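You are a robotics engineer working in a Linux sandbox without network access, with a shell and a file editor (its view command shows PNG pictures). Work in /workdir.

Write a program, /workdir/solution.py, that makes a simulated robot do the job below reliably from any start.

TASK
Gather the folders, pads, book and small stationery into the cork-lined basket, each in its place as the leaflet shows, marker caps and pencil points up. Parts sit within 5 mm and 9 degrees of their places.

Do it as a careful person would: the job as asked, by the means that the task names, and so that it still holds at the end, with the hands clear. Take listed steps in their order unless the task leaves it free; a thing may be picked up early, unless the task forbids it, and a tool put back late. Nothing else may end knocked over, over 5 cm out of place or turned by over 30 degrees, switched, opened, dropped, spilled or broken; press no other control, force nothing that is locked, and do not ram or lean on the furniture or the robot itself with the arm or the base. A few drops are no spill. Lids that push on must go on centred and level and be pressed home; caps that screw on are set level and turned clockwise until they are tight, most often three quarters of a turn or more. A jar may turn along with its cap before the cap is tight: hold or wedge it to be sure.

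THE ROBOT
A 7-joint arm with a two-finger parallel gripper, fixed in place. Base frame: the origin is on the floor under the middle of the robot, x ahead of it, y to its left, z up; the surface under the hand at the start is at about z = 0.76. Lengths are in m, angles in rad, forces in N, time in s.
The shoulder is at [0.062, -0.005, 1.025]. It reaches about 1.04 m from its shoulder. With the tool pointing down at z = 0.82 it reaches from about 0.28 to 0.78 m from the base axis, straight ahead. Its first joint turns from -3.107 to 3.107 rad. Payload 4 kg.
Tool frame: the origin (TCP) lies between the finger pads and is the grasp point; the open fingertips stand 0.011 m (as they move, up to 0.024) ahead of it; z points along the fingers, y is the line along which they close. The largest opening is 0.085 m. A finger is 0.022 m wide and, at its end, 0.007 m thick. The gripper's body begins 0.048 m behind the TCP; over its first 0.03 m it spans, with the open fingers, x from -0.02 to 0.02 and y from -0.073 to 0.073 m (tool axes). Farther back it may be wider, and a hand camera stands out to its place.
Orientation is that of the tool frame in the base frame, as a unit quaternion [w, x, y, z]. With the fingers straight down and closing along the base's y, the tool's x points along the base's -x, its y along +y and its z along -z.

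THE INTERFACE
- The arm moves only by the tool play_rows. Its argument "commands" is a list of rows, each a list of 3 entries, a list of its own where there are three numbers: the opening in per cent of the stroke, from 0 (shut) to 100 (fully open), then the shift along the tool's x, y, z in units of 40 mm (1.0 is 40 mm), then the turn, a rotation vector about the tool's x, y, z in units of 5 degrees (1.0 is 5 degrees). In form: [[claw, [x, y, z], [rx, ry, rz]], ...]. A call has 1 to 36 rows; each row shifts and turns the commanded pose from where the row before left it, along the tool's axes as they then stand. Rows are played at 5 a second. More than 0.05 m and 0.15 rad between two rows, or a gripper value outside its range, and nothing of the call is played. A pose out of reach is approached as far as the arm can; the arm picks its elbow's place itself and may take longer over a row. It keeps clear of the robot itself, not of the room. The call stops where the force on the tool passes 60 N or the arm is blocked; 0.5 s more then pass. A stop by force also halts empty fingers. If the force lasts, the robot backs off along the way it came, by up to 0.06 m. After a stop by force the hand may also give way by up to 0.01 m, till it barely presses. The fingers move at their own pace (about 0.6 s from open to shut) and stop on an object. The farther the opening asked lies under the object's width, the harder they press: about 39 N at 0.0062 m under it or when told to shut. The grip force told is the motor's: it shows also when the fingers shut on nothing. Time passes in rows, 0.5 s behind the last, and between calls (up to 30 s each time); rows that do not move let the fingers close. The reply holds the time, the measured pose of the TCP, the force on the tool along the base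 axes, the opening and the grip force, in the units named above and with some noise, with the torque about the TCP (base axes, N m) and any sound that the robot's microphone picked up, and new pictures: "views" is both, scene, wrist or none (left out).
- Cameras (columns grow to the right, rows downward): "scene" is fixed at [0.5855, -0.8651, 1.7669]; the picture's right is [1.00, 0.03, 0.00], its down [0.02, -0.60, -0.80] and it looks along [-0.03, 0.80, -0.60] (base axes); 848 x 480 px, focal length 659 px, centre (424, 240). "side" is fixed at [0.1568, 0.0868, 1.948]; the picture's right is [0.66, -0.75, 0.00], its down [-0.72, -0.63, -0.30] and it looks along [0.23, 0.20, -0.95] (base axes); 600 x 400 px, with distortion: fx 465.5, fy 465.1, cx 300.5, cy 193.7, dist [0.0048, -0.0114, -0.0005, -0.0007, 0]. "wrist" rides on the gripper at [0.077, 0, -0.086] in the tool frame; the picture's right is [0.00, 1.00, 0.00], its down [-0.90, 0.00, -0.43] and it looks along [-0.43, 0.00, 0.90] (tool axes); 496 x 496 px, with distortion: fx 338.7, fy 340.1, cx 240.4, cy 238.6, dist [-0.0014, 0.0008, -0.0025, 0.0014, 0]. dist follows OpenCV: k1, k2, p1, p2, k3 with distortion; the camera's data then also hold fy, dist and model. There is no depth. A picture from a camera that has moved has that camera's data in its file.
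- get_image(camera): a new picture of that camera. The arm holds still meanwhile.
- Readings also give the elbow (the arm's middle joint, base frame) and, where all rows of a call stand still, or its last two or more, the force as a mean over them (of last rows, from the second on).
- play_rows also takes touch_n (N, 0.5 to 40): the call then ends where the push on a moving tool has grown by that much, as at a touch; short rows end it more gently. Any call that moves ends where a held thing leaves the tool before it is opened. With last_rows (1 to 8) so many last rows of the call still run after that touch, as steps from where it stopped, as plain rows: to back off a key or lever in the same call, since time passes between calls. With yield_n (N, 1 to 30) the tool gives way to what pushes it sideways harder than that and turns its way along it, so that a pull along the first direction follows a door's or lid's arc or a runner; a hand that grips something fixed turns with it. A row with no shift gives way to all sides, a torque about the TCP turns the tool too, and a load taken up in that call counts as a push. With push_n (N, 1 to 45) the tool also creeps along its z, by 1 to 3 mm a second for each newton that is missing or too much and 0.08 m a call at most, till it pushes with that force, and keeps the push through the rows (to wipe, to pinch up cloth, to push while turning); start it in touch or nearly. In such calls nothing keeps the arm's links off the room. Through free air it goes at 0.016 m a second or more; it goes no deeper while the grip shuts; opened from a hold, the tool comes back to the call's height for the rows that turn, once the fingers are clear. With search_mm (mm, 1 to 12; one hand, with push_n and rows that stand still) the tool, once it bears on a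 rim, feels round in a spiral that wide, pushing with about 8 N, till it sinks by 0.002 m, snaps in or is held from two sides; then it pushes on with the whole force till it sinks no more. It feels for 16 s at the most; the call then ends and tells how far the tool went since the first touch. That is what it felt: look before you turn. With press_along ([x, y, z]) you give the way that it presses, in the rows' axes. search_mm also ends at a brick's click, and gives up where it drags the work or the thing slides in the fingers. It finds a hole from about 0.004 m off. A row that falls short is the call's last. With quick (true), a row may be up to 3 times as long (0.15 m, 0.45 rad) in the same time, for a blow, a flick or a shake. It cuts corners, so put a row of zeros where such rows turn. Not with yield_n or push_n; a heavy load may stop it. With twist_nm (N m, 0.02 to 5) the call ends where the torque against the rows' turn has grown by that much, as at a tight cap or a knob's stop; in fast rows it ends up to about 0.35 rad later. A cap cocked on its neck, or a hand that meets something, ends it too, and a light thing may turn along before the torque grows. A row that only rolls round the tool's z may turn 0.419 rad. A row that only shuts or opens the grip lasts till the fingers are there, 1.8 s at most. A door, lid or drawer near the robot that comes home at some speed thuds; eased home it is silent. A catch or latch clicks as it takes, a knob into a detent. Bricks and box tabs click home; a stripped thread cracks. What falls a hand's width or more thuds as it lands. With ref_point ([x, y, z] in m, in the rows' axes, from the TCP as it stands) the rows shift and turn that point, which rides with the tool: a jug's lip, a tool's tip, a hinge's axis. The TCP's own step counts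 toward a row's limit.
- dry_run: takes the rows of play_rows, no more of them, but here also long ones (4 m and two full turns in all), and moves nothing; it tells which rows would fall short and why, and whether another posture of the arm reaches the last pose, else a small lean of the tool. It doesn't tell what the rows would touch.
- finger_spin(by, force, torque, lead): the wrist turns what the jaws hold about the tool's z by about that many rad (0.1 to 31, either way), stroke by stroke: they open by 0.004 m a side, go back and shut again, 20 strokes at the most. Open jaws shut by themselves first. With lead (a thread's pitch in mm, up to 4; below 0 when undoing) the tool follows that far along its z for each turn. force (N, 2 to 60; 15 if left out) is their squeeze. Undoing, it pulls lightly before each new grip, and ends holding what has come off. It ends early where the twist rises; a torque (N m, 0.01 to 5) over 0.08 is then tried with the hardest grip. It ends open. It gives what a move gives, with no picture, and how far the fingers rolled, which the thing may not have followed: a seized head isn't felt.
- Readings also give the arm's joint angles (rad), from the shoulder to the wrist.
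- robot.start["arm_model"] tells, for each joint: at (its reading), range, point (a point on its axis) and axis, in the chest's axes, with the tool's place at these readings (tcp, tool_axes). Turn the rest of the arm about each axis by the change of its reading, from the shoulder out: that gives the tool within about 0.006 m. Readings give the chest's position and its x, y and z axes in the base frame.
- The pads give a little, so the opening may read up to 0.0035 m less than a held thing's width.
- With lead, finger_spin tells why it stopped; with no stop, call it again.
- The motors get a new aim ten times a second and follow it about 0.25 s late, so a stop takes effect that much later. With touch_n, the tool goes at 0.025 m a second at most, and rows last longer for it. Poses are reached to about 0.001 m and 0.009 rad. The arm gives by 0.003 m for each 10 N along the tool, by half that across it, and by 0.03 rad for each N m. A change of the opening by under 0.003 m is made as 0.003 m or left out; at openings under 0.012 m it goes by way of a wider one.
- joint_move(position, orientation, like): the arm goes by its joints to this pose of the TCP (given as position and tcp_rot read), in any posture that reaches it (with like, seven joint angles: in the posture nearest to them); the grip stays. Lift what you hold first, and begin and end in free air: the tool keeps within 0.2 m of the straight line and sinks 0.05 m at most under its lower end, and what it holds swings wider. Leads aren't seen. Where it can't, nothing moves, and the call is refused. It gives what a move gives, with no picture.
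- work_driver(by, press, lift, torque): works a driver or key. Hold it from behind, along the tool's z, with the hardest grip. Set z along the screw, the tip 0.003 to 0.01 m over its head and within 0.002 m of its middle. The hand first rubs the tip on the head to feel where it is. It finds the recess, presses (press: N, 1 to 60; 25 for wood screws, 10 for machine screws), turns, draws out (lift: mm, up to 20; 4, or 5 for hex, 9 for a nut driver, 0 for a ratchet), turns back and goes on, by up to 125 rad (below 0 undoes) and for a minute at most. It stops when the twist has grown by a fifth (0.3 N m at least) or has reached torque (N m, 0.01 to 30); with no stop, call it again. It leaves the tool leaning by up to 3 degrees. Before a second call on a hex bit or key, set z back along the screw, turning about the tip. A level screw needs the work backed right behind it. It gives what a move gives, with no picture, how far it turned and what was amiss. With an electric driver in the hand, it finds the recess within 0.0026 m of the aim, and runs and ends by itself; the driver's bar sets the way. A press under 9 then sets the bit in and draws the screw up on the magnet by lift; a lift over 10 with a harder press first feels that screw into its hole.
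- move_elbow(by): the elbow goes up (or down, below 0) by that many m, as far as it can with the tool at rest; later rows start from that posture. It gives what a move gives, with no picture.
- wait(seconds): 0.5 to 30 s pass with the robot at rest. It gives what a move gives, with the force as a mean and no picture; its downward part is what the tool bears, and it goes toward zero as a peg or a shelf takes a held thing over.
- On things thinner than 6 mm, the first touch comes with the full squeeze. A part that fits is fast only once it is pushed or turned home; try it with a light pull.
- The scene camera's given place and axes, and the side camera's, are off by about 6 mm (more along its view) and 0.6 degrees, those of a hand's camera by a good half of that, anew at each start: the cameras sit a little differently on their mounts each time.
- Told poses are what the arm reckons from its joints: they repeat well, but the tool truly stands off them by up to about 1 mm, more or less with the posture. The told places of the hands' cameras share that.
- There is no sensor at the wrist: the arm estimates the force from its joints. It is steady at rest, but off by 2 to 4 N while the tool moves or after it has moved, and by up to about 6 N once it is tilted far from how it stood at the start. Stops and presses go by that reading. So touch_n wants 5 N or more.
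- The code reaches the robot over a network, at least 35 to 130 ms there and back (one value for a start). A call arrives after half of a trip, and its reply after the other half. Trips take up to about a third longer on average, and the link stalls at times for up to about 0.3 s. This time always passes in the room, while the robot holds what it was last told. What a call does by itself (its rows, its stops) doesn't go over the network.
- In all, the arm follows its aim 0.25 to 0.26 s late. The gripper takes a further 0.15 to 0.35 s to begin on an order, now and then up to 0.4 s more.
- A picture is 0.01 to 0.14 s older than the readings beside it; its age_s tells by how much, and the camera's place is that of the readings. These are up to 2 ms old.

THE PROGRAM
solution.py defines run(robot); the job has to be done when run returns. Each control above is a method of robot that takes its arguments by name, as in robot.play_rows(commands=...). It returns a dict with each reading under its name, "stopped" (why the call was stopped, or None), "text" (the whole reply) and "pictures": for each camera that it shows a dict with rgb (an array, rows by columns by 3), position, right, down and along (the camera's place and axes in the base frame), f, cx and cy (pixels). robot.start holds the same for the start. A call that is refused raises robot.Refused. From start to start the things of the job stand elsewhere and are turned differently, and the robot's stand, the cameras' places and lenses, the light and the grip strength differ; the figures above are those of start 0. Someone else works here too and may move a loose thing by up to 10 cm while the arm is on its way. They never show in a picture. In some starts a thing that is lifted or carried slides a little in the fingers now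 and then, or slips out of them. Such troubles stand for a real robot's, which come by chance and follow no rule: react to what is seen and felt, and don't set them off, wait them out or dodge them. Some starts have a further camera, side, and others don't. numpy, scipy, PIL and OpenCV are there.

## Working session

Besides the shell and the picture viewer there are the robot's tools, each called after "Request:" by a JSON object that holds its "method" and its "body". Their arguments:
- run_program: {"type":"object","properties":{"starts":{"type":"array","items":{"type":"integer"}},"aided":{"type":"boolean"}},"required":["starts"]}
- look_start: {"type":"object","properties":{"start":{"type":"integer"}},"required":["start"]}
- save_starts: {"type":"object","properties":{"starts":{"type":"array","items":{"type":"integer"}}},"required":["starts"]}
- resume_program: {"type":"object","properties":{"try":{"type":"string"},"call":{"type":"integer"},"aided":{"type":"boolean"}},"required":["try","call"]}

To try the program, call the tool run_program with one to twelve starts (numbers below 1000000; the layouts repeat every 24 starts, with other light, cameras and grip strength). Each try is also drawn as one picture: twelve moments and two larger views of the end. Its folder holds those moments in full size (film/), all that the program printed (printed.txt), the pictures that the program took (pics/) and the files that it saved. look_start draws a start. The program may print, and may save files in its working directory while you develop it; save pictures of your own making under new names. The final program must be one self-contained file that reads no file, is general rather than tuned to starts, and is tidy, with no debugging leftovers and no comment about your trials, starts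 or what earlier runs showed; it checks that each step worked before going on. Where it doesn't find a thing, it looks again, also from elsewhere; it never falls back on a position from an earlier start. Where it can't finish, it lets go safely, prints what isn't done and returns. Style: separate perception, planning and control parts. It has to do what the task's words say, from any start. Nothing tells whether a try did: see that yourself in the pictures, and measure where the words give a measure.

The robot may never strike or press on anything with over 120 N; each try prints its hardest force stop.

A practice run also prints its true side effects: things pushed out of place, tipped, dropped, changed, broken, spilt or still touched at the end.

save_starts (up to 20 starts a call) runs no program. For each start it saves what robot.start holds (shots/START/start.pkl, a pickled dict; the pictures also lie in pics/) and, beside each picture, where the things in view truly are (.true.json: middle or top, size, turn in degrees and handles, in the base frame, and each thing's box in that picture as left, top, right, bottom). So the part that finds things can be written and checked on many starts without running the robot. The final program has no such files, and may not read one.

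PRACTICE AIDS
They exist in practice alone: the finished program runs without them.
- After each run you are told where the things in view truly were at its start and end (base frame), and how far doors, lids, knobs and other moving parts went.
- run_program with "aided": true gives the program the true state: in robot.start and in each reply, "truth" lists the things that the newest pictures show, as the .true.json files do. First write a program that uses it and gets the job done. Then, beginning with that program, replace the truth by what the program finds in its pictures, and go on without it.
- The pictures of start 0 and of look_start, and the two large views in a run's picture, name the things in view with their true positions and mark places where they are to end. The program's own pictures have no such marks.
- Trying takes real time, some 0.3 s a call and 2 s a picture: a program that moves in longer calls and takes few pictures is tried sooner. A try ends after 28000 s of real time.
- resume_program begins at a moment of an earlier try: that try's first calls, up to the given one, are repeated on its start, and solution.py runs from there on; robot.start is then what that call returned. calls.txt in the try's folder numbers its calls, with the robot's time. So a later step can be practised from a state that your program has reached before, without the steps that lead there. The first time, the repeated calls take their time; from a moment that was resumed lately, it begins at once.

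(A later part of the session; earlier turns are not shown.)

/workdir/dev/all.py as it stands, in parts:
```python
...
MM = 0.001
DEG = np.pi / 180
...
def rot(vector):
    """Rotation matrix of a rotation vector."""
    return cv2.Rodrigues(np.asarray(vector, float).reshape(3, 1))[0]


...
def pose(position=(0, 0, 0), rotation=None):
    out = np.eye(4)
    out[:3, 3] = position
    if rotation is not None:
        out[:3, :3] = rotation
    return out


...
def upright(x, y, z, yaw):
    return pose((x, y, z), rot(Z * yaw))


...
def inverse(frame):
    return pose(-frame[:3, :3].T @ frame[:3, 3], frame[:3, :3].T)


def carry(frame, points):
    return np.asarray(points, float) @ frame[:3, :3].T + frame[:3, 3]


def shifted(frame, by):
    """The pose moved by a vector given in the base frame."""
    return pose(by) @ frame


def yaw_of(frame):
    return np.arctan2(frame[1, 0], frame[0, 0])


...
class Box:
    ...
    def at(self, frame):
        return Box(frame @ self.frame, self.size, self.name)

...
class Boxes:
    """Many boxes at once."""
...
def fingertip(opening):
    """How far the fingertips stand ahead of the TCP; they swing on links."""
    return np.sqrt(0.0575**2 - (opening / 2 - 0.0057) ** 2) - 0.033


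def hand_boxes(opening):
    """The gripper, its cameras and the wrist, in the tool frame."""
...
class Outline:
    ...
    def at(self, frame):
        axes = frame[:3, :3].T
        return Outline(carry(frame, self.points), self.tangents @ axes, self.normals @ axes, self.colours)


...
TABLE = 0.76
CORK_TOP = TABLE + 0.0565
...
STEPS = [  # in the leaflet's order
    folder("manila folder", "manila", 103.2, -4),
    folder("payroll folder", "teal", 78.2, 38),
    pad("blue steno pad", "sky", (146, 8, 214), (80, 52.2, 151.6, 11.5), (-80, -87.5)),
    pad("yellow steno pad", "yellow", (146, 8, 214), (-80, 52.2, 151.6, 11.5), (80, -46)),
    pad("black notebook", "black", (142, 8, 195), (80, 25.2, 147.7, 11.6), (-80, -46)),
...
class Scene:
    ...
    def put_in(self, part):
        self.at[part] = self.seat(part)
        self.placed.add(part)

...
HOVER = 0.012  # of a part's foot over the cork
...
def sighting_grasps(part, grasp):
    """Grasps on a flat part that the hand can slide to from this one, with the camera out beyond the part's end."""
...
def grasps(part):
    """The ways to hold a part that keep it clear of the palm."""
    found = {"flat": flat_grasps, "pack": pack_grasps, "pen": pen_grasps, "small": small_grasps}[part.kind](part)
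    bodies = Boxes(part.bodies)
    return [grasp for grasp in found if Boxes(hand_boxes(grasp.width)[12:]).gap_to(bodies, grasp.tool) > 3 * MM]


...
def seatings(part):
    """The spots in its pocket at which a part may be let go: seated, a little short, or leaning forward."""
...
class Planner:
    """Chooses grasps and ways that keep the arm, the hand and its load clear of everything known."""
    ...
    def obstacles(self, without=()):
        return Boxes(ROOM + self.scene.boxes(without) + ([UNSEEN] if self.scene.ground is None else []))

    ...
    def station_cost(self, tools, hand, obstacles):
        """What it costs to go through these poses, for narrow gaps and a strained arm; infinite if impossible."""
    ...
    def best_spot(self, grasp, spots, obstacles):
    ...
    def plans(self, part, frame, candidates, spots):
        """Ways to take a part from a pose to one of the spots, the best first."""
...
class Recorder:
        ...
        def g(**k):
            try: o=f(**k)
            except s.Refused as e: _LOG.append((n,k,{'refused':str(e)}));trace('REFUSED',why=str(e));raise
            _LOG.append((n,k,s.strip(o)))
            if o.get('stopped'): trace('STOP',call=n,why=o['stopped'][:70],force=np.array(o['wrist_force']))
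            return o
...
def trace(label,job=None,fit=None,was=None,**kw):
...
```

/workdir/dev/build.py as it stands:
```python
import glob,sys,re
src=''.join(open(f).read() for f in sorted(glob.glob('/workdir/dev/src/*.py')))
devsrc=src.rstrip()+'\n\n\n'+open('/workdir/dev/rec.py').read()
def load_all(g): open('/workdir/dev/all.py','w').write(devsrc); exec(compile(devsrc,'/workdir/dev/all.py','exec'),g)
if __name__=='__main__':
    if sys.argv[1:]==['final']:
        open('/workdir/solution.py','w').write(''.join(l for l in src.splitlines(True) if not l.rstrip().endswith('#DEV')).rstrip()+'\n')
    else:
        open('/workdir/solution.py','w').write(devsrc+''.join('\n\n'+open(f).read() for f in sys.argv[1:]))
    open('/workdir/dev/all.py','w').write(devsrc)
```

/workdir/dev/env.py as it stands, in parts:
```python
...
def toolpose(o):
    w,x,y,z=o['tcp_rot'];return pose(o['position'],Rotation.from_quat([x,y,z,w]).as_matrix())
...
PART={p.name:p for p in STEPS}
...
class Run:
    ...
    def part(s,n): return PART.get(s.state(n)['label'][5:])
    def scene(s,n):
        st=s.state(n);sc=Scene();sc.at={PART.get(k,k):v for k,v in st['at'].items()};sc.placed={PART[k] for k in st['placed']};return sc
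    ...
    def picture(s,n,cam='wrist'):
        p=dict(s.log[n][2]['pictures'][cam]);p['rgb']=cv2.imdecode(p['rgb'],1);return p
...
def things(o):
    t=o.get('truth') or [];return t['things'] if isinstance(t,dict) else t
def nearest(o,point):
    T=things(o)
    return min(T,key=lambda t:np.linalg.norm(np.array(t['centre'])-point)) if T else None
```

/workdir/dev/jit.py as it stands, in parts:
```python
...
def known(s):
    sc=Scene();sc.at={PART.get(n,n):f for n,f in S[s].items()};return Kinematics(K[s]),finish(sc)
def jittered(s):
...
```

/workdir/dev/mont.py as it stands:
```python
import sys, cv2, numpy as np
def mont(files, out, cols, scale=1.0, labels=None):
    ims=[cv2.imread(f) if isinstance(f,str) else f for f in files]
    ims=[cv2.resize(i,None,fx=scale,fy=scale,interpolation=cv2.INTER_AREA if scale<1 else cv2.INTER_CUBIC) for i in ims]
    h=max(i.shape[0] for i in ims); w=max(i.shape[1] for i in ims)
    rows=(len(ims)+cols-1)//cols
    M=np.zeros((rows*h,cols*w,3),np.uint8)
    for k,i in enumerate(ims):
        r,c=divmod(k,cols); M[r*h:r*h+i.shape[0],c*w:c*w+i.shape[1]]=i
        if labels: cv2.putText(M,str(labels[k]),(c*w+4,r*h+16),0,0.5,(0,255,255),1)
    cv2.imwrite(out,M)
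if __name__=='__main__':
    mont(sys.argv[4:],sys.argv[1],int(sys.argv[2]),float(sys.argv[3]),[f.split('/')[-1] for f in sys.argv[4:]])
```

View /workdir/dev/a.png

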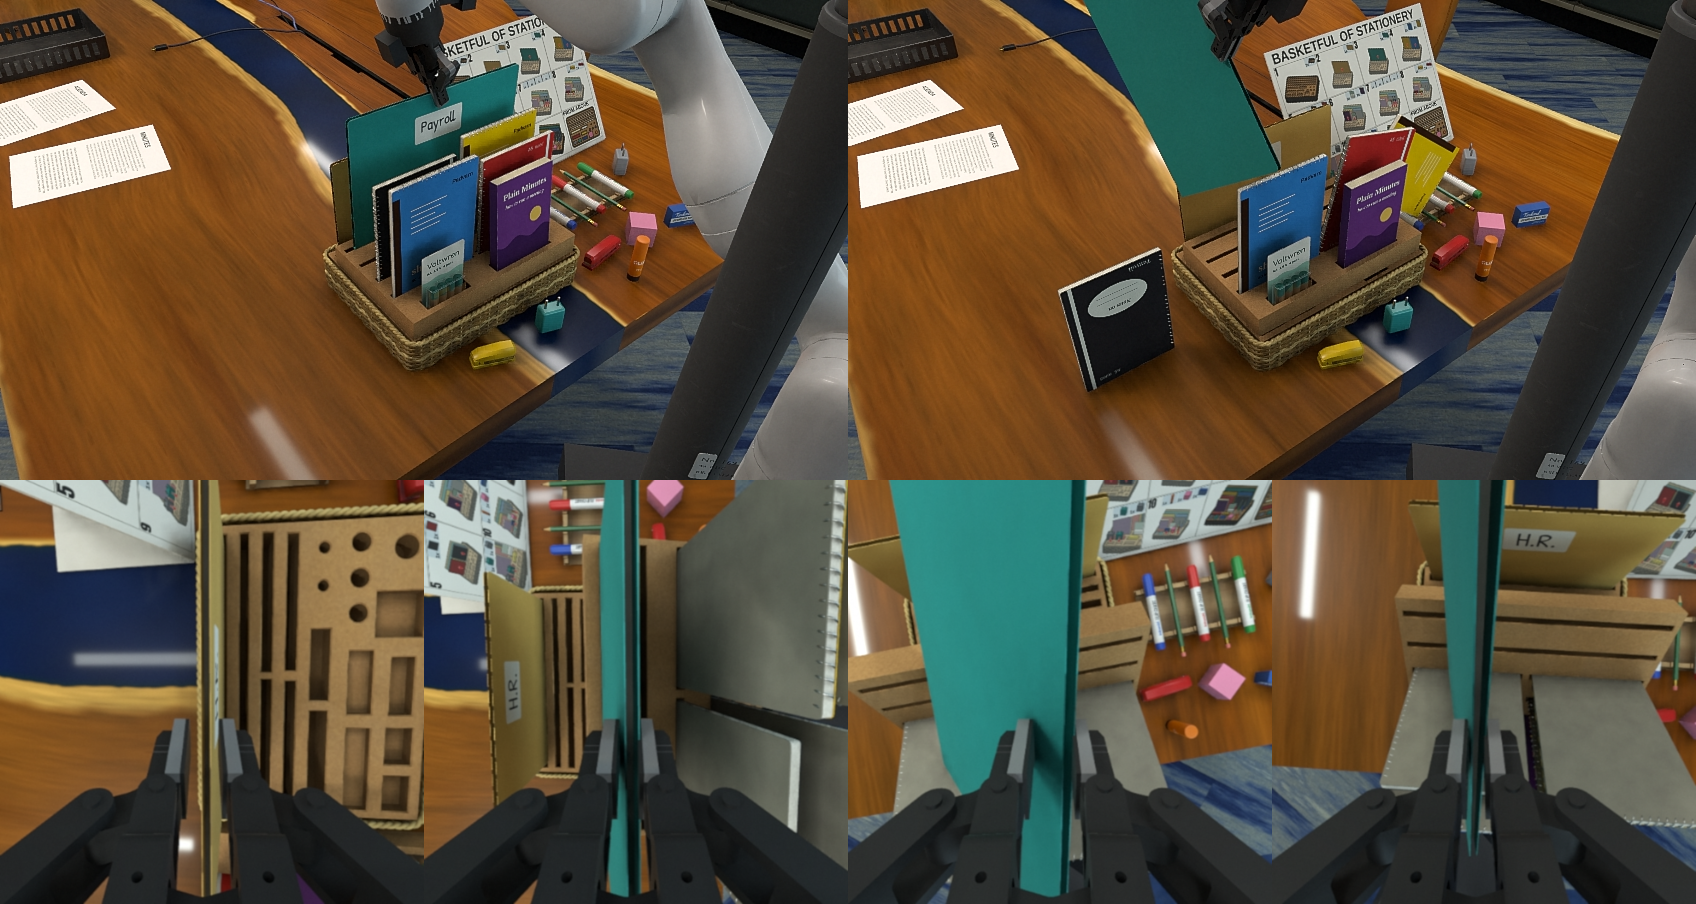

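```bash
cd /workdir/dev; cat > t43.py <<'E'
from env import *
rows={}
for d in sorted(sum([glob.glob(f'/workdir/runs/{a}*') for a in sys.argv[1:]],[])):
    if not os.path.exists(d+'/snap.pkl'): continue
    R=Run(d.split('/')[-1]);T=open(d+'/trace.txt').read().splitlines()
    for l in T:
        if ' grip width' in l:
            n=int(l.split()[0]);p=R.part(n)
            if p is None or n+1>=len(R.log) or (d.endswith('018_start105') and n>60): continue
            a,b=R.log[n][2],R.log[n+1][2];z=R.log[n-1][2]
            if 'wrist_force' not in b or b['stopped']: continue
            mv=0
            if p.holder=='rack' and len(things(a))==len(things(b)):
                ds=sorted(np.linalg.norm(np.array(t['centre'])-u['centre']) for t,u in zip(things(a),things(b)));mv=ds[-2]*1000
            y=toolpose(a)[:3,1]
            rows.setdefault(p.name,[]).append((b['wrist_force'][2],(b['grip_width']-a['grip_width'])*1000,mv,np.dot(y,np.array(a['wrist_force'])-z['wrist_force']),d[-11:],n))
for p in STEPS:
    r=rows[p.name];f=np.array([x[0] for x in r]);w=np.array([x[1] for x in r]);s=np.array([x[3] for x in r])
    print('%-17s'%p.name,len(r),'Fz %.1f sd %.1f min %.1f'%(np.median(f),f.std(),f.min()),'dw %.1f..%.1f'%(w.min(),w.max()),'side sd %.1f max %.1f'%(s.std(),abs(s).max()),[(x[4],x[5],round(x[2])) for x in r if x[2]>2.5][:5])
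E
python3 t43.py 012 015 017 018
```

```text
manila folder     44 Fz -2.5 sd 1.1 min -5.2 dw 0.0..0.0 side sd 0.7 max 2.6 []
payroll folder    44 Fz -2.5 sd 2.3 min -15.5 dw 0.0..3.5 side sd 0.6 max 2.3 [('18_start105', 57, 33)]
blue steno pad    43 Fz -1.9 sd 1.2 min -4.7 dw 0.0..0.0 side sd 0.5 max 2.8 []
yellow steno pad  43 Fz -2.1 sd 1.2 min -4.3 dw 0.0..0.0 side sd 0.5 max 2.3 []
black notebook    42 Fz -2.0 sd 1.2 min -4.2 dw 0.0..0.0 side sd 0.3 max 1.3 []
red notebook      43 Fz -1.8 sd 1.3 min -4.3 dw 0.0..0.0 side sd 0.4 max 1.2 []
battery pack      47 Fz -1.8 sd 1.5 min -4.6 dw -0.3..0.0 side sd 0.5 max 1.4 []
book              42 Fz -2.5 sd 1.1 min -5.4 dw 0.0..0.0 side sd 0.4 max 1.9 []
left pencil       43 Fz -0.7 sd 1.2 min -3.6 dw -0.8..0.0 side sd 0.3 max 1.2 []
right pencil      42 Fz -0.8 sd 1.5 min -3.7 dw 0.0..0.0 side sd 0.4 max 1.7 []
red marker        46 Fz -0.9 sd 1.3 min -3.1 dw -0.3..0.0 side sd 0.4 max 1.3 []
green marker      42 Fz -1.1 sd 1.1 min -5.4 dw -0.7..0.0 side sd 0.3 max 0.9 []
blue marker       60 Fz -0.6 sd 1.4 min -4.4 dw -0.6..0.0 side sd 0.3 max 1.2 []
yellow stapler    53 Fz -1.2 sd 1.4 min -4.0 dw -2.3..0.0 side sd 0.4 max 1.2 []
red stapler       44 Fz -1.5 sd 1.2 min -4.1 dw -2.1..0.0 side sd 0.5 max 1.7 []
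teal charger      44 Fz -0.9 sd 1.2 min -3.6 dw -1.2..0.0 side sd 0.2 max 0.7 []
grey charger      44 Fz -1.2 sd 1.4 min -5.4 dw -0.5..0.0 side sd 0.3 max 0.8 []
glue stick        42 Fz -1.1 sd 1.3 min -4.4 dw 0.0..0.0 side sd 0.5 max 3.1 []
pink cube         51 Fz -1.3 sd 1.2 min -4.1 dw 0.0..0.0 side sd 0.5 max 1.7 []
staple box        49 Fz -1.2 sd 1.3 min -4.7 dw -0.4..0.0 side sd 0.3 max 0.8 []
```

```bash
cd /workdir/dev; awk '$1>=36 && $1<=80' ../runs/018_start104/trace.txt | cut -c1-110 | grep -v STOP; python3 - <<'E'
from env import *
ims=[]
for run,name,lo in (('018_start104','manila',38),('018_start79','battery',395),('018_start78','flip',326),('018_start77','flip',363)):
    R=Run(run);sc=[i for i,(n,k,o) in enumerate(R.log) if n=='get_image' and 'scene' in o['pictures'] and i>=lo][0]
    ims.append(R.picture(sc,'scene')['rgb'][:,:,::-1]);print(run,sc,R.part(lo).name,R.log[lo][2]['position'])
    if name!='flip':
        for i in (lo-1,lo,lo+4,lo+12): print('  ',i,[(t['centre'],t.get('tilt'),t.get('turn')) for t in things(R.log[i][2]) if t['name'].startswith(name)])
cv2.imwrite('a.png',np.vstack([np.hstack(ims[:2]),np.hstack(ims[2:])]))
E
```

```text
  37 grip width 6.0 want 6.0
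  38 TROUBLE why it slipped from the fingers
  39 ==== manila folder t=88 wall 114 cpu 13
  46 rack sup 0.57 n 1007 d 0.2 -0.3 -0.0 r 0.0 0.0 -0.0
  46 manila folder sup 0.81 n 164 d 0.1 -0.1 0.0 r 0.0 -0.0 -0.0
  46 plan cost 3.1 final True short 0.0 lean 0.0
  50 track sup 0.66 n 101 d 0.0 -0.0 0.1 r 0.1 -0.0 -0.0
  52 near sup 0.77 n 92 d 0.0 -0.0 0.2 r -0.0 -0.0 0.0
  55 grip width 6.0 want 6.0
  59 basket sup 0.97 n 744 d -0.2 -0.2 0.0 r 0.0 0.0 -0.1
  61 basket sup 0.97 n 794 d 0.3 -0.2 -0.0 r -0.0 0.0 0.0
  63 insert aside 0.0 0.0 0.0 sunk 5.2 of 48.2 stopped True
  64 TROUBLE why it does not go into its pocket
  65 ==== manila folder t=145 wall 191 cpu 18
  71 basket sup 0.96 n 1513 d -0.2 0.7 0.1 r 0.0 -0.0 0.0
  74 basket sup 0.98 n 825 d 0.6 -0.9 -0.0 r -0.0 0.0 0.0
  76 basket sup 0.97 n 799 d 0.2 -0.8 -0.0 r -0.0 0.0 -0.0
  78 insert aside 0.0 0.0 0.0 sunk 5.7 of 48.2 stopped True
  79 TROUBLE why it does not go into its pocket
  80 ==== manila folder t=171 wall 230 cpu 19
018_start104 39 manila folder [0.2046, 0.6607, 1.0355]
   37 [([0.21, 0.66, 0.878], 2, None)]
   38 [([0.211, 0.66, 0.878], 2, None)]
   42 [([0.211, 0.66, 0.878], 2, None)]
   50 [([0.211, 0.66, 0.878], 2, None)]
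018_start79 396 battery pack [0.4189, 0.2885, 1.0582]
   394 [([0.421, 0.303, 0.848], 1, None)]
   395 [([0.484, 0.307, 0.803], 90, None)]
   399 [([0.484, 0.307, 0.803], 90, None)]
   407 [([0.484, 0.307, 0.803], 90, None)]
018_start78 327 green marker [0.7265, -0.0053, 1.0069]
018_start77 364 blue marker [0.5393, -0.406, 0.8812]
```

View /workdir/dev/a.png

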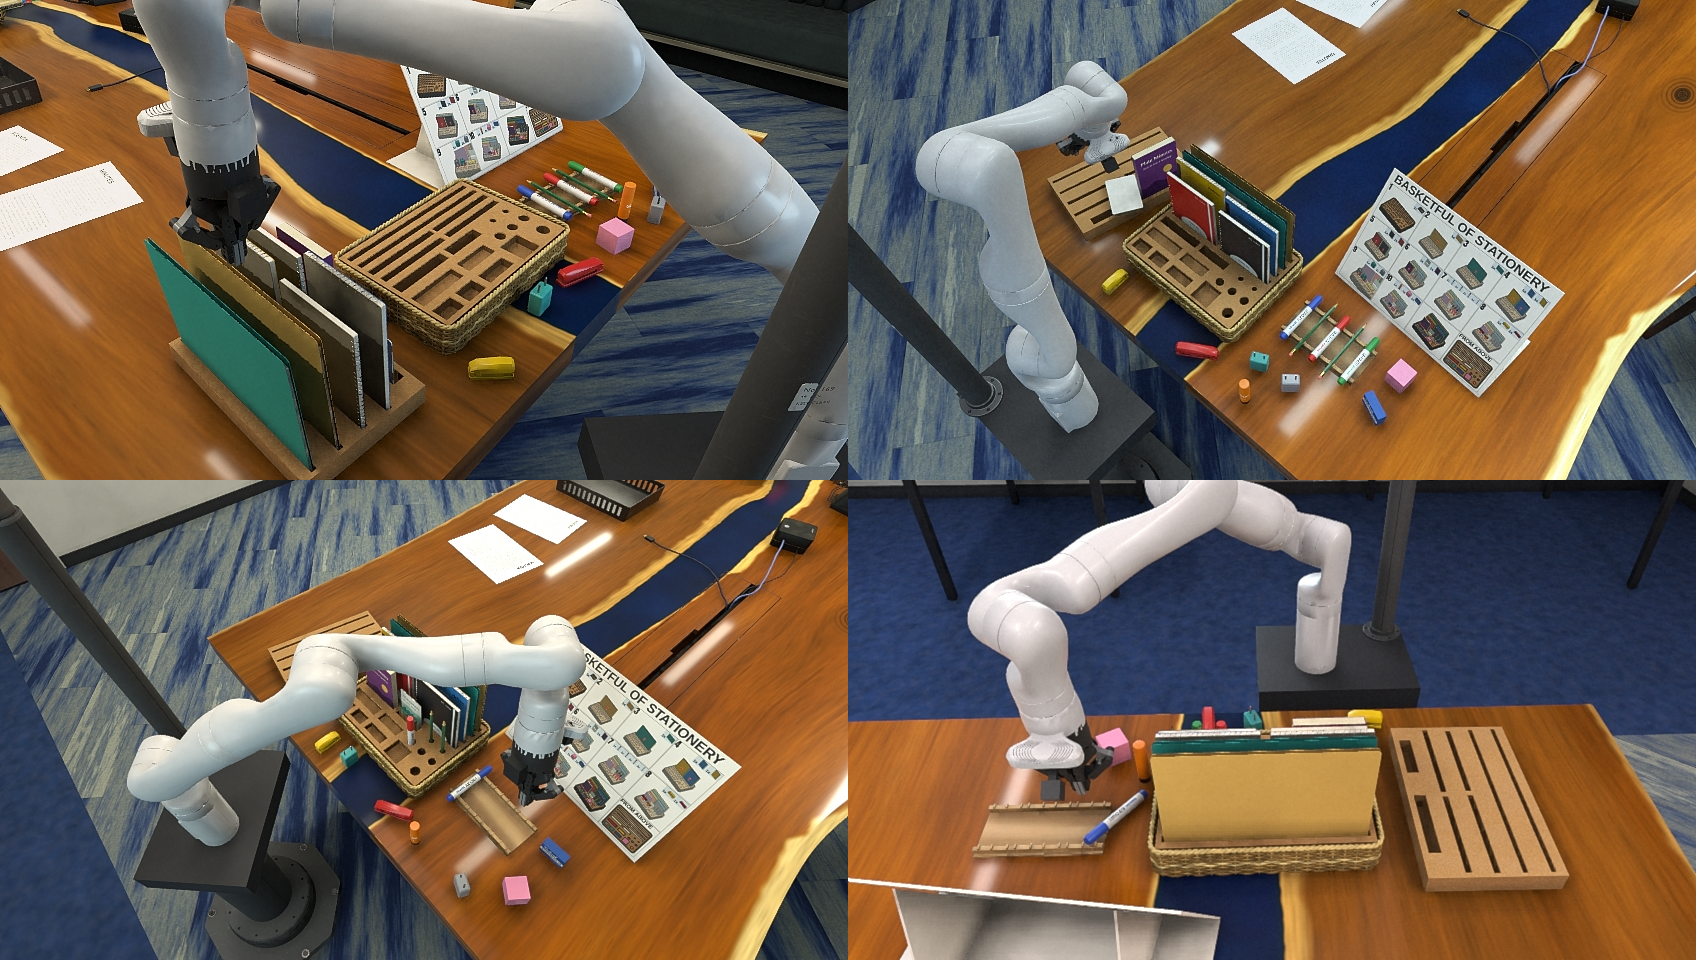

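```bash
cd /workdir/dev; python3 - <<'E'
from env import *
R=Run('018_start104');p=PART['manila folder'];B=R.scene(64).at['basket']
for i in (55,56,57,58,60,62,63,64):
    o=R.log[i][2];t=[t for t in things(o) if t['name'].startswith('manila')][0];T=toolpose(o)
    print(i,R.log[i][0],(carry(inverse(T),t['centre'])*1000).round(1),t.get('tilt'),(carry(inverse(B@p.seat),t['centre'])*1000).round(1),o['wrist_force'],o['moment'])
print({k:v for k,v in t.items() if k not in('box',)})
E
python3 dist.py 018 | grep -v "^#" | cut -c1-150 | grep -v MOVED | head -40; awk '$1>=125 && $1<=290' ../runs/018_start79/trace.txt | grep -E "nudge|inspect|insert" | cut -c1-90 | head -24
```

```text
55 play_rows [-16.7   0.4 111.8] 2 [-396.5  -85.9  109.9] [0.7, 0.3, -0.1] [-0.06, -0.06, -0.03]
56 play_rows [-17.    0.6 112.4] 2 [-396.5  -85.9  153.9] [1.0, -0.2, -3.6] [-0.01, 0.02, -0.03]
57 play_rows [-16.6   0.2 112.9] 24 [-367.6  -82.5  400.9] [1.5, 2.1, -3.0] [-0.37, 0.22, 0.01]
58 joint_move [-20.4   0.1 114. ] 6 [ -13.1 -229.2  347. ] [-0.5, -0.4, -3.0] [-0.02, -0.11, 0.11]
60 play_rows [-20.4   0.6 114.4] 6 [ -3.9 -10.1 168. ] [0.9, 0.6, -2.6] [-0.43, 0.02, 0.15]
62 play_rows [-21.2  -0.1 113.9] 5 [ -3.2 -10.8 169. ] [-0.1, 0.9, -3.6] [-0.39, -0.12, -0.06]
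63 play_rows [-23.4   0.2 113. ] 5 [ -4.6  -7.9 153. ] [0.2, -1.0, -0.8] [0.03, -0.16, -0.01]
64 play_rows [-23.    0.5 113.8] 6 [ -6.7 -11.5 168. ] [-1.8, 0.5, -3.0] [-0.28, -0.26, -0.18]
{'name': 'manila folder', 'centre': [0.54, 0.438, 0.936], 'size': [0.305, 0.006, 0.225], 'yaw': -45.0, 'tilt': 6, 'foot_top_z': [0.814, 1.059]}
   (37, 'manila folder') +4(j,h239) x-0 z7 t0
   (142, 'black notebook') +3(j,h241) x-0 z5 t1
   (171, 'red notebook') +5(p,h62) x1 z0 t0
   (229, 'book') +7(p,h64) x1 z0 t0
   (315, 'red marker') +9(p,h71) x-1 z0 t1
   (338, 'green marker') +4(j,h269) x1 z0 t1
   (381, 'blue marker') +30(p,h141) x0 z-1 t6; +38(p,h31) x0 z-0 t84
   (479, 'blue marker') +3(j,h190) x-1 z-0 t61; +19(p,h119) x-3 z-0 t6
   (528, 'blue marker') +13(p,h120) x-1 z-1 t6
   (577, 'blue marker') +4(j,h272) x-0 z1 t6; +6(p,h202) x1 z3 t13; +13(p,h-0) x1 z1 t83
   (646, 'yellow stapler') +7(j,h179) x1 z3 t4
   (694, 'red stapler') +3(j,h130) x2 z-0 t12
   (825, 'blue marker') +4(j,h272) x-1 z0 t6
   (874, 'blue marker') +2(p,h207) x1 z2 t81
   (54, 'payroll folder') +5(p,h63) x-1 z4 t1
   (55, 'payroll folder') +2(p,h265) x-2 z5 t12
   (393, 'battery pack') +1(p,h45) x9 z14 t1
   (675, 'teal charger') +1(p,h30) x0 z31 t0; +37(p,h17) x-3 z17 t0; +38(p,h29) x-3 z29 t0; +39(p,h17) x-3 z18 t0
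   (724, 'teal charger') +1(p,h30) x-0 z30 t0
   (747, 'grey charger') +3(j,h180) x-0 z6 t0
   (37, 'manila folder') +8(p,h63) x-2 z1 t0
   (122, 'yellow steno pad') +3(j,h261) x-2 z1 t1
   (169, 'red notebook') +3(j,h240) x-1 z1 t1
   (239, 'book') +7(p,h65) x-1 z1 t0
   (291, 'right pencil') +8(p,h144) x-1 z1 t1
   (314, 'red marker') +4(j,h274) x-1 z2 t0
   (76, 'blue steno pad') +4(j,h176) x0 z7 t1; +6(p,h63) x-0 z12 t1
   (229, 'book') +2(p,h216) x-1 z8 t0
   (286, 'right pencil') +5(j,h142) x1 z2 t36
   (313, 'red marker') +6(j,h316) x1 z1 t17
   (371, 'blue marker') +3(j,h187) x-1 z2 t56
   (425, 'red stapler') +3(j,h140) x-1 z-1 t21
   (467, 'grey charger') +5(p,h68) x-2 z1 t0
   (34, 'manila folder') +6(p,h63) x-1 z3 t0
   (115, 'black notebook') +2(p,h239) x0 z3 t0; +3(j,h241) x-0 z6 t0
   (161, 'red notebook') +3(j,h240) x0 z7 t0
   (382, 'yellow stapler') +3(j,h90) x-1 z4 t0
   (74, 'blue steno pad') +3(j,h175) x1 z5 t1
   (93, 'yellow steno pad') +1(p,h44) x-2 z6 t0
   (113, 'black notebook') +3(j,h215) x1 z6 t0; +4(j,h215) x1 z9 t0
 127 insert aside 0.0 0.0 0.0 sunk 35.8 of 36.2 stopped False
 138 inspect sup 0.86 n 221 part yellow steno pad lean -0.0 6.8 0.0
 142 NOTE nudge part yellow steno pad met False at -0.1
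 154 inspect sup 0.87 n 207 part yellow steno pad lean 0.0 -9.0 -0.0
 158 NOTE nudge part yellow steno pad met True at 0.0
 171 inspect sup 0.86 n 222 part yellow steno pad lean -0.0 8.3 0.0
 175 NOTE nudge part yellow steno pad met True at -0.2
 188 inspect sup 0.87 n 205 part yellow steno pad lean 0.0 -9.7 -0.0
 192 NOTE nudge part yellow steno pad met True at -0.0
 215 insert aside 0.0 0.0 0.0 sunk 29.1 of 30.2 stopped False
 225 inspect sup 0.86 n 221 part yellow steno pad lean -0.0 8.4 0.0
 229 NOTE nudge part yellow steno pad met True at -0.2
 242 inspect sup 0.86 n 207 part yellow steno pad lean 0.0 -9.1 -0.0
 246 NOTE nudge part yellow steno pad met True at -0.1
 259 inspect sup 0.86 n 222 part yellow steno pad lean -0.0 7.7 0.0
 263 NOTE nudge part yellow steno pad met True at -0.2
 276 inspect sup 0.85 n 224 part yellow steno pad lean -0.0 8.6 0.0
 280 NOTE nudge part yellow steno pad met True at 0.0
```

```bash
cd /workdir/dev; awk '$1>=363 && $1<=700' ../runs/018_start77/trace.txt | grep -v "STOP\|basket sup\|====" | cut -c1-100 | awk '!/insert aside/ || /aside 0.0 0.0 0.0/ || /aside -0.0 0.0/ || /False/' | head -42
```

```text
 363 TROUBLE why it slipped from the fingers
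 372 pen rest sup 0.61 n 163 d -59.8 45.4 -0.0 r -0.0 0.0 -32.3
 372 blue marker sup 0.60 n 156 d 0.0 1.5 0.0 r -0.2 0.0 0.0
 372 plan cost 2.0 final True short 2.0 lean 0.0
 376 track sup 0.61 n 115 d 0.0 5.4 1.8 r 2.4 -0.0 -0.0
 378 near sup 0.56 n 124 d -0.0 -0.0 0.1 r 0.0 -0.0 0.0
 381 grip width 15.7 want 16.0
 409 TROUBLE why it does not go into its pocket
 422 plan cost 2.0 final True short 0.0 lean 0.0
 425 track sup 0.60 n 113 d 0.0 1.1 -0.1 r 0.7 -0.0 0.0
 427 near sup 0.57 n 124 d 0.0 0.4 -0.1 r 0.2 -0.0 0.0
 430 grip width 15.7 want 16.0
 458 TROUBLE why it does not go into its pocket
 471 plan cost 2.0 final True short 0.0 lean 0.0
 474 track sup 0.62 n 115 d 0.0 0.7 0.7 r 0.3 -0.0 -0.0
 476 near sup 0.56 n 124 d -0.0 0.1 0.0 r 0.1 -0.0 0.0
 479 grip width 15.7 want 16.0
 507 TROUBLE why it does not go into its pocket
 520 plan cost 2.0 final True short 0.0 lean 0.0
 523 track sup 0.61 n 113 d 0.0 0.2 -1.7 r 0.1 -0.0 0.0
 525 near sup 0.55 n 124 d 0.0 0.3 -0.1 r 0.1 -0.0 0.0
 528 grip width 15.7 want 16.0
 556 TROUBLE why it does not go into its pocket
 569 plan cost 2.0 final True short 2.0 lean 0.0
 572 track sup 0.60 n 113 d 0.0 0.8 -0.1 r 0.4 -0.0 0.0
 574 near sup 0.56 n 126 d 0.0 0.1 -0.1 r 0.1 -0.0 0.0
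 577 grip width 15.7 want 16.0
 584 TROUBLE why the way down was not free
 598 orient sup 0.89 n 65 d -0.9 -1.5 -0.1 r -0.0 -0.0 -0.3 other 0.6
 598 plan cost 7.4 final True short 2.6 lean 6.0
 601 track sup 0.92 n 73 d 0.5 0.9 0.1 r -0.0 0.0 -0.0
 603 near sup 0.84 n 89 d -0.6 0.0 0.0 r 0.0 -0.0 0.1
 606 grip width 22.1 want 22.0
 609 TROUBLE why it slipped from the fingers
 617 yellow stapler sup 0.92 n 76 d 2.2 10.5 -0.3 r -0.7 0.1 0.9
 619 orient sup 0.87 n 63 d -0.8 -2.5 -0.2 r -0.0 -0.0 -0.1 other 0.5
 619 plan cost 11.2 final True short 2.6 lean 6.0
 622 track sup 0.89 n 73 d 0.1 1.8 0.2 r 0.0 0.0 -0.2
 624 near sup 0.86 n 90 d -0.2 0.1 0.2 r 0.0 0.0 -0.2
 627 grip width 23.0 want 22.0
 629 TROUBLE why it slipped from the fingers
 637 yellow stapler sup 0.78 n 69 d -17.3 12.7 10.8 r -90.0 -2.2 2.2
```

```bash
cd /workdir/dev; cat > t44.py <<'E'
from env import *
for d in sorted(sum([glob.glob(f'/workdir/runs/{a}*') for a in sys.argv[1:]],[])):
    if not os.path.exists(d+'/snap.pkl') or d.endswith('018_start105'): continue
    R=Run(d.split('/')[-1]);T=open(d+'/trace.txt').read().splitlines();out=[]
    for l in T:
        if 'NOTE nudge' in l and 'pencil' not in l and 'marker' not in l:
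            n=int(l.split()[0]);p=PART[l.split('part ')[1].split(' met')[0]];met='met True' in l;E=R.scene(n).at['basket']
            yaw=np.round(yaw_of(E)/(15*DEG))*15*DEG;loc=rot(Z*yaw).T@E[:3,3];B=upright(*(rot(Z*yaw)@(np.round(loc/.01)*.01))[:2],CORK_TOP,yaw);S=inverse(B@p.seat)
            def st(i):
                o=R.log[i][2];t=nearest(o,carry(B@p.seat,p.middle));return '%+.0f/%d'%(carry(S,t['centre'])[1]*1000,t['tilt'])
            k=n+1+met;ty=lambda i:carry(S,R.log[i][2]['position'])[1]*1000
            out.append('%s %s>%s>%s>%s (%+.1f F%.0f)'%(p.name[:3],st(n-1),st(n),st(k),st(k+2),ty(k)-ty(n),R.log[k][2]['wrist_force'][2]))
    if out: print(d[-11:],' | '.join(out[:6]))
E
python3 t44.py 017 018 | cut -c1-290
```

```text
017_start55 man -3/1>-3/1>+1/1>-3/1 (+7.8 F4) | man -3/1>-3/1>+2/1>-3/1 (+9.4 F3) | man -3/1>-3/1>+1/1>+5/3 (+8.7 F2) | man +5/3>+5/3>-0/0>-1/0 (-9.4 F2) | yel +5/3>+5/3>-1/0>-1/0 (-13.3 F3)
017_start73 yel -4/2>-4/2>+2/1>+5/3 (+10.3 F3) | yel +5/3>+5/3>+1/1>+5/3 (-7.5 F4) | yel +5/3>+5/3>-0/0>+5/3 (-9.7 F4) | yel +5/3>+5/3>-0/0>-1/0 (-10.8 F5)
017_start74 yel -5/4>-5/3>+2/1>+1/0 (+15.9 F7) | bla -4/2>-4/2>+1/0>+3/2 (+9.6 F5) | bla +3/2>+3/2>+0/0>+4/2 (-6.3 F4) | bla +4/2>+4/2>-0/0>-0/0 (-7.6 F6) | red +4/3>+4/3>-0/0>-1/0 (-8.1 F7)
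017_start75 pay -4/2>-3/2>+1/1>+4/2 (+9.2 F5) | pay +4/2>+4/2>-0/0>+4/3 (-7.9 F5) | pay +4/3>+4/3>-0/0>-4/2 (-9.6 F6) | pay -4/2>-4/2>+1/1>+5/3 (+8.7 F6) | pay +5/3>+5/3>-0/0>-5/2 (-10.4 F6) | pay -5/2>-3/2>+1/1>-0/0 (+9.5 F6)
017_start76 yel -6/4>-6/4>+2/0>+1/0 (+14.5 F2) | blu +6/4>+6/4>-3/1>-1/0 (-17.8 F4)
017_start80 blu -5/3>-5/3>+0/0>-5/3 (+11.5 F2) | blu -5/3>-5/3>+2/0>+0/0 (+13.4 F6) | bla -4/3>-4/3>+1/0>-5/3 (+10.0 F3) | bla -5/3>-4/3>+1/0>+1/0 (+10.0 F2) | red -6/4>-6/4>+1/0>+1/0 (+11.7 F3)
017_start81 blu -7/4>-6/4>+3/0>+1/0 (+17.0 F6) | yel -4/2>-4/2>-0/0>-0/0 (+8.3 F2)
18_start104 yel +5/3>+5/3>-3/1>-1/0 (-16.2 F5)
018_start77 pay -5/3>-5/3>+2/0>+1/0 (+14.7 F8)
018_start78 bla +5/4>+5/4>-2/1>-1/0 (-15.8 F1)
018_start79 pay -5/3>-5/3>+1/0>+1/0 (+11.7 F6) | yel +4/2>+4/2>-0/0>-4/2 (-7.1 F6) | yel -4/2>-4/2>+1/0>+4/2 (+9.8 F6) | yel +4/2>+4/2>-0/0>-5/3 (-10.2 F3) | yel -5/3>-5/3>+1/0>+4/2 (+10.8 F4) | yel +4/2>+4/2>-0/0>-4/2 (-9.5 F4)
018_start82 blu -6/4>-6/4>+2/0>+1/0 (+16.7 F4) | red -4/2>-4/2>+1/1>-0/0 (+8.5 F3)
018_start96 blu -5/2>-5/3>-0/0>-5/3 (+10.2 F3) | blu -5/3>-5/3>+2/1>+0/0 (+14.2 F3)
018_start97 bla -4/3>-4/3>-0/0>+1/0 (+8.6 F3) | red -6/5>-6/5>+2/0>+2/0 (+15.2 F4)
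018_start98 yel +4/2>+4/3>-1/0>-1/0 (-9.7 F4)
```

```bash
cd /workdir/dev; python3 - <<'E'
from env import *
R=Run('018_start77');p=PART['yellow stapler']
for i in (605,606,607,608,609,626,627,628,629):
    n,k,o=R.log[i]
    if 'position' not in o: continue
    T=toolpose(o);t=[t for t in things(o) if t['name']=='stapler' and abs(t['size'][0]-.066)<.004][0]
    print(i,n,o['grip_width'],o['grip_force'],'tipz %.1f'%((carry(T,Z*fingertip(.022))[2]-TABLE)*1000),T[:3,2].round(2),T[:3,1].round(2),(carry(inverse(T),t['centre'])*1000).round(0),t['yaw'],t['tilt'],(o['stopped'] or '')[:30])
E
cat > t45.py <<'E'
from jit import *
for s in map(int,sys.argv[1:]):
    k,sc=known(s) if s<100 else jittered(s);P=Planner(k,sc);out=[]
    for p in STEPS[:8]:
        if p.kind=='flat':
            a=next(P.plans(p,sc.at[p],grasps(p),seatings(p)))
            standing=sc.at["basket"]@pose((p.mouth[0],p.mouth[1]-p.mouth[3]/2-8*MM,0));obs=P.obstacles(without=[p])
            G=list(sighting_grasps(p,a.grasp))
            old=next(P.plans(p,standing,G,seatings(p)),None)
            if old is None:
                st=[g for g in G if np.isfinite(P.station_cost([standing@g.tool,shifted(standing@g.tool,Z*HOVER)],Boxes(hand_boxes(g.ajar)),obs))]
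                sp=[g for g in G if P.best_spot(g,seatings(p),obs)]
                out.append('%s: of %d stand %d seat %d both %d'%(p.name,len(G),len(st),len(sp),sum(any(g is h for h in sp) for g in st)))
        sc.put_in(p)
    print(s,out,flush=True)
E
python3 t45.py 0 1 2 3 4 5 6 7 8 9 10
```

```text
605 play_rows 0.0365 0.1 tipz 13.2 [ 0.01 -0.   -1.  ] [ 0.99 -0.17  0.01] [-1.  1. 24.] 80.0 0 
606 play_rows 0.0221 27.9 tipz 13.4 [ 0.01 -0.   -1.  ] [ 0.99 -0.17  0.01] [-1.  1. 24.] 80.0 0 
607 play_rows 0.0221 27.7 tipz 42.9 [ 0.01 -0.   -1.  ] [ 0.99 -0.17  0.01] [-1.  1. 23.] 80.0 0 
608 play_rows 0.0221 28.1 tipz 193.4 [ 0.01 -0.   -1.  ] [ 0.99 -0.17  0.01] [-2.  1. 24.] 80.0 0 
609 joint_move 0.0 20.5 tipz 196.1 [-0.01  0.01 -1.  ] [ 0.74 -0.67 -0.01] [  1.  -6. 206.] 48.0 0 the held thing left the tool; 
626 play_rows 0.0355 0.0 tipz 16.1 [ 0.1  -0.08 -0.99] [ 0.74 -0.66  0.12] [-0. -0. 26.] 48.0 0 
627 play_rows 0.023 27.8 tipz 16.2 [ 0.1  -0.08 -0.99] [ 0.74 -0.66  0.13] [-0. -0. 25.] 48.0 0 
628 play_rows 0.023 27.9 tipz 46.8 [ 0.1  -0.08 -0.99] [ 0.74 -0.66  0.13] [-0.  0. 26.] 48.0 0 
629 play_rows 0.0 22.5 tipz 138.9 [ 0.1  -0.08 -0.99] [ 0.74 -0.66  0.13] [-19. -42. 148.] 51.0 90 stopped in row 6: the held thi
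0 []
1 []
2 []
3 []
4 []
5 []
6 []
7 []
8 ['manila folder: of 15 stand 0 seat 6 both 0', 'payroll folder: of 15 stand 7 seat 14 both 7']
9 ['manila folder: of 15 stand 1 seat 11 both 1', 'payroll folder: of 15 stand 15 seat 15 both 15']
10 []
```

```bash
cd /workdir; wc -l dev/src/*.py; ls runs | tail -15
```

```text
   180 dev/src/a_geometry.py
   153 dev/src/b_robot.py
   165 dev/src/c1_shapes.py
   165 dev/src/c2_things.py
    73 dev/src/d1_views.py
   155 dev/src/d2_fits.py
   268 dev/src/d3_scene.py
   430 dev/src/e_planning.py
   203 dev/src/f_control.py
   178 dev/src/g_scout.py
   213 dev/src/h_handler.py
   135 dev/src/i_job.py
  2318 total
017_start80
017_start81
017_start83
018_start100
018_start104
018_start105
018_start107
018_start77
018_start78
018_start79
018_start82
018_start96
018_start97
018_start98
018_start99
```

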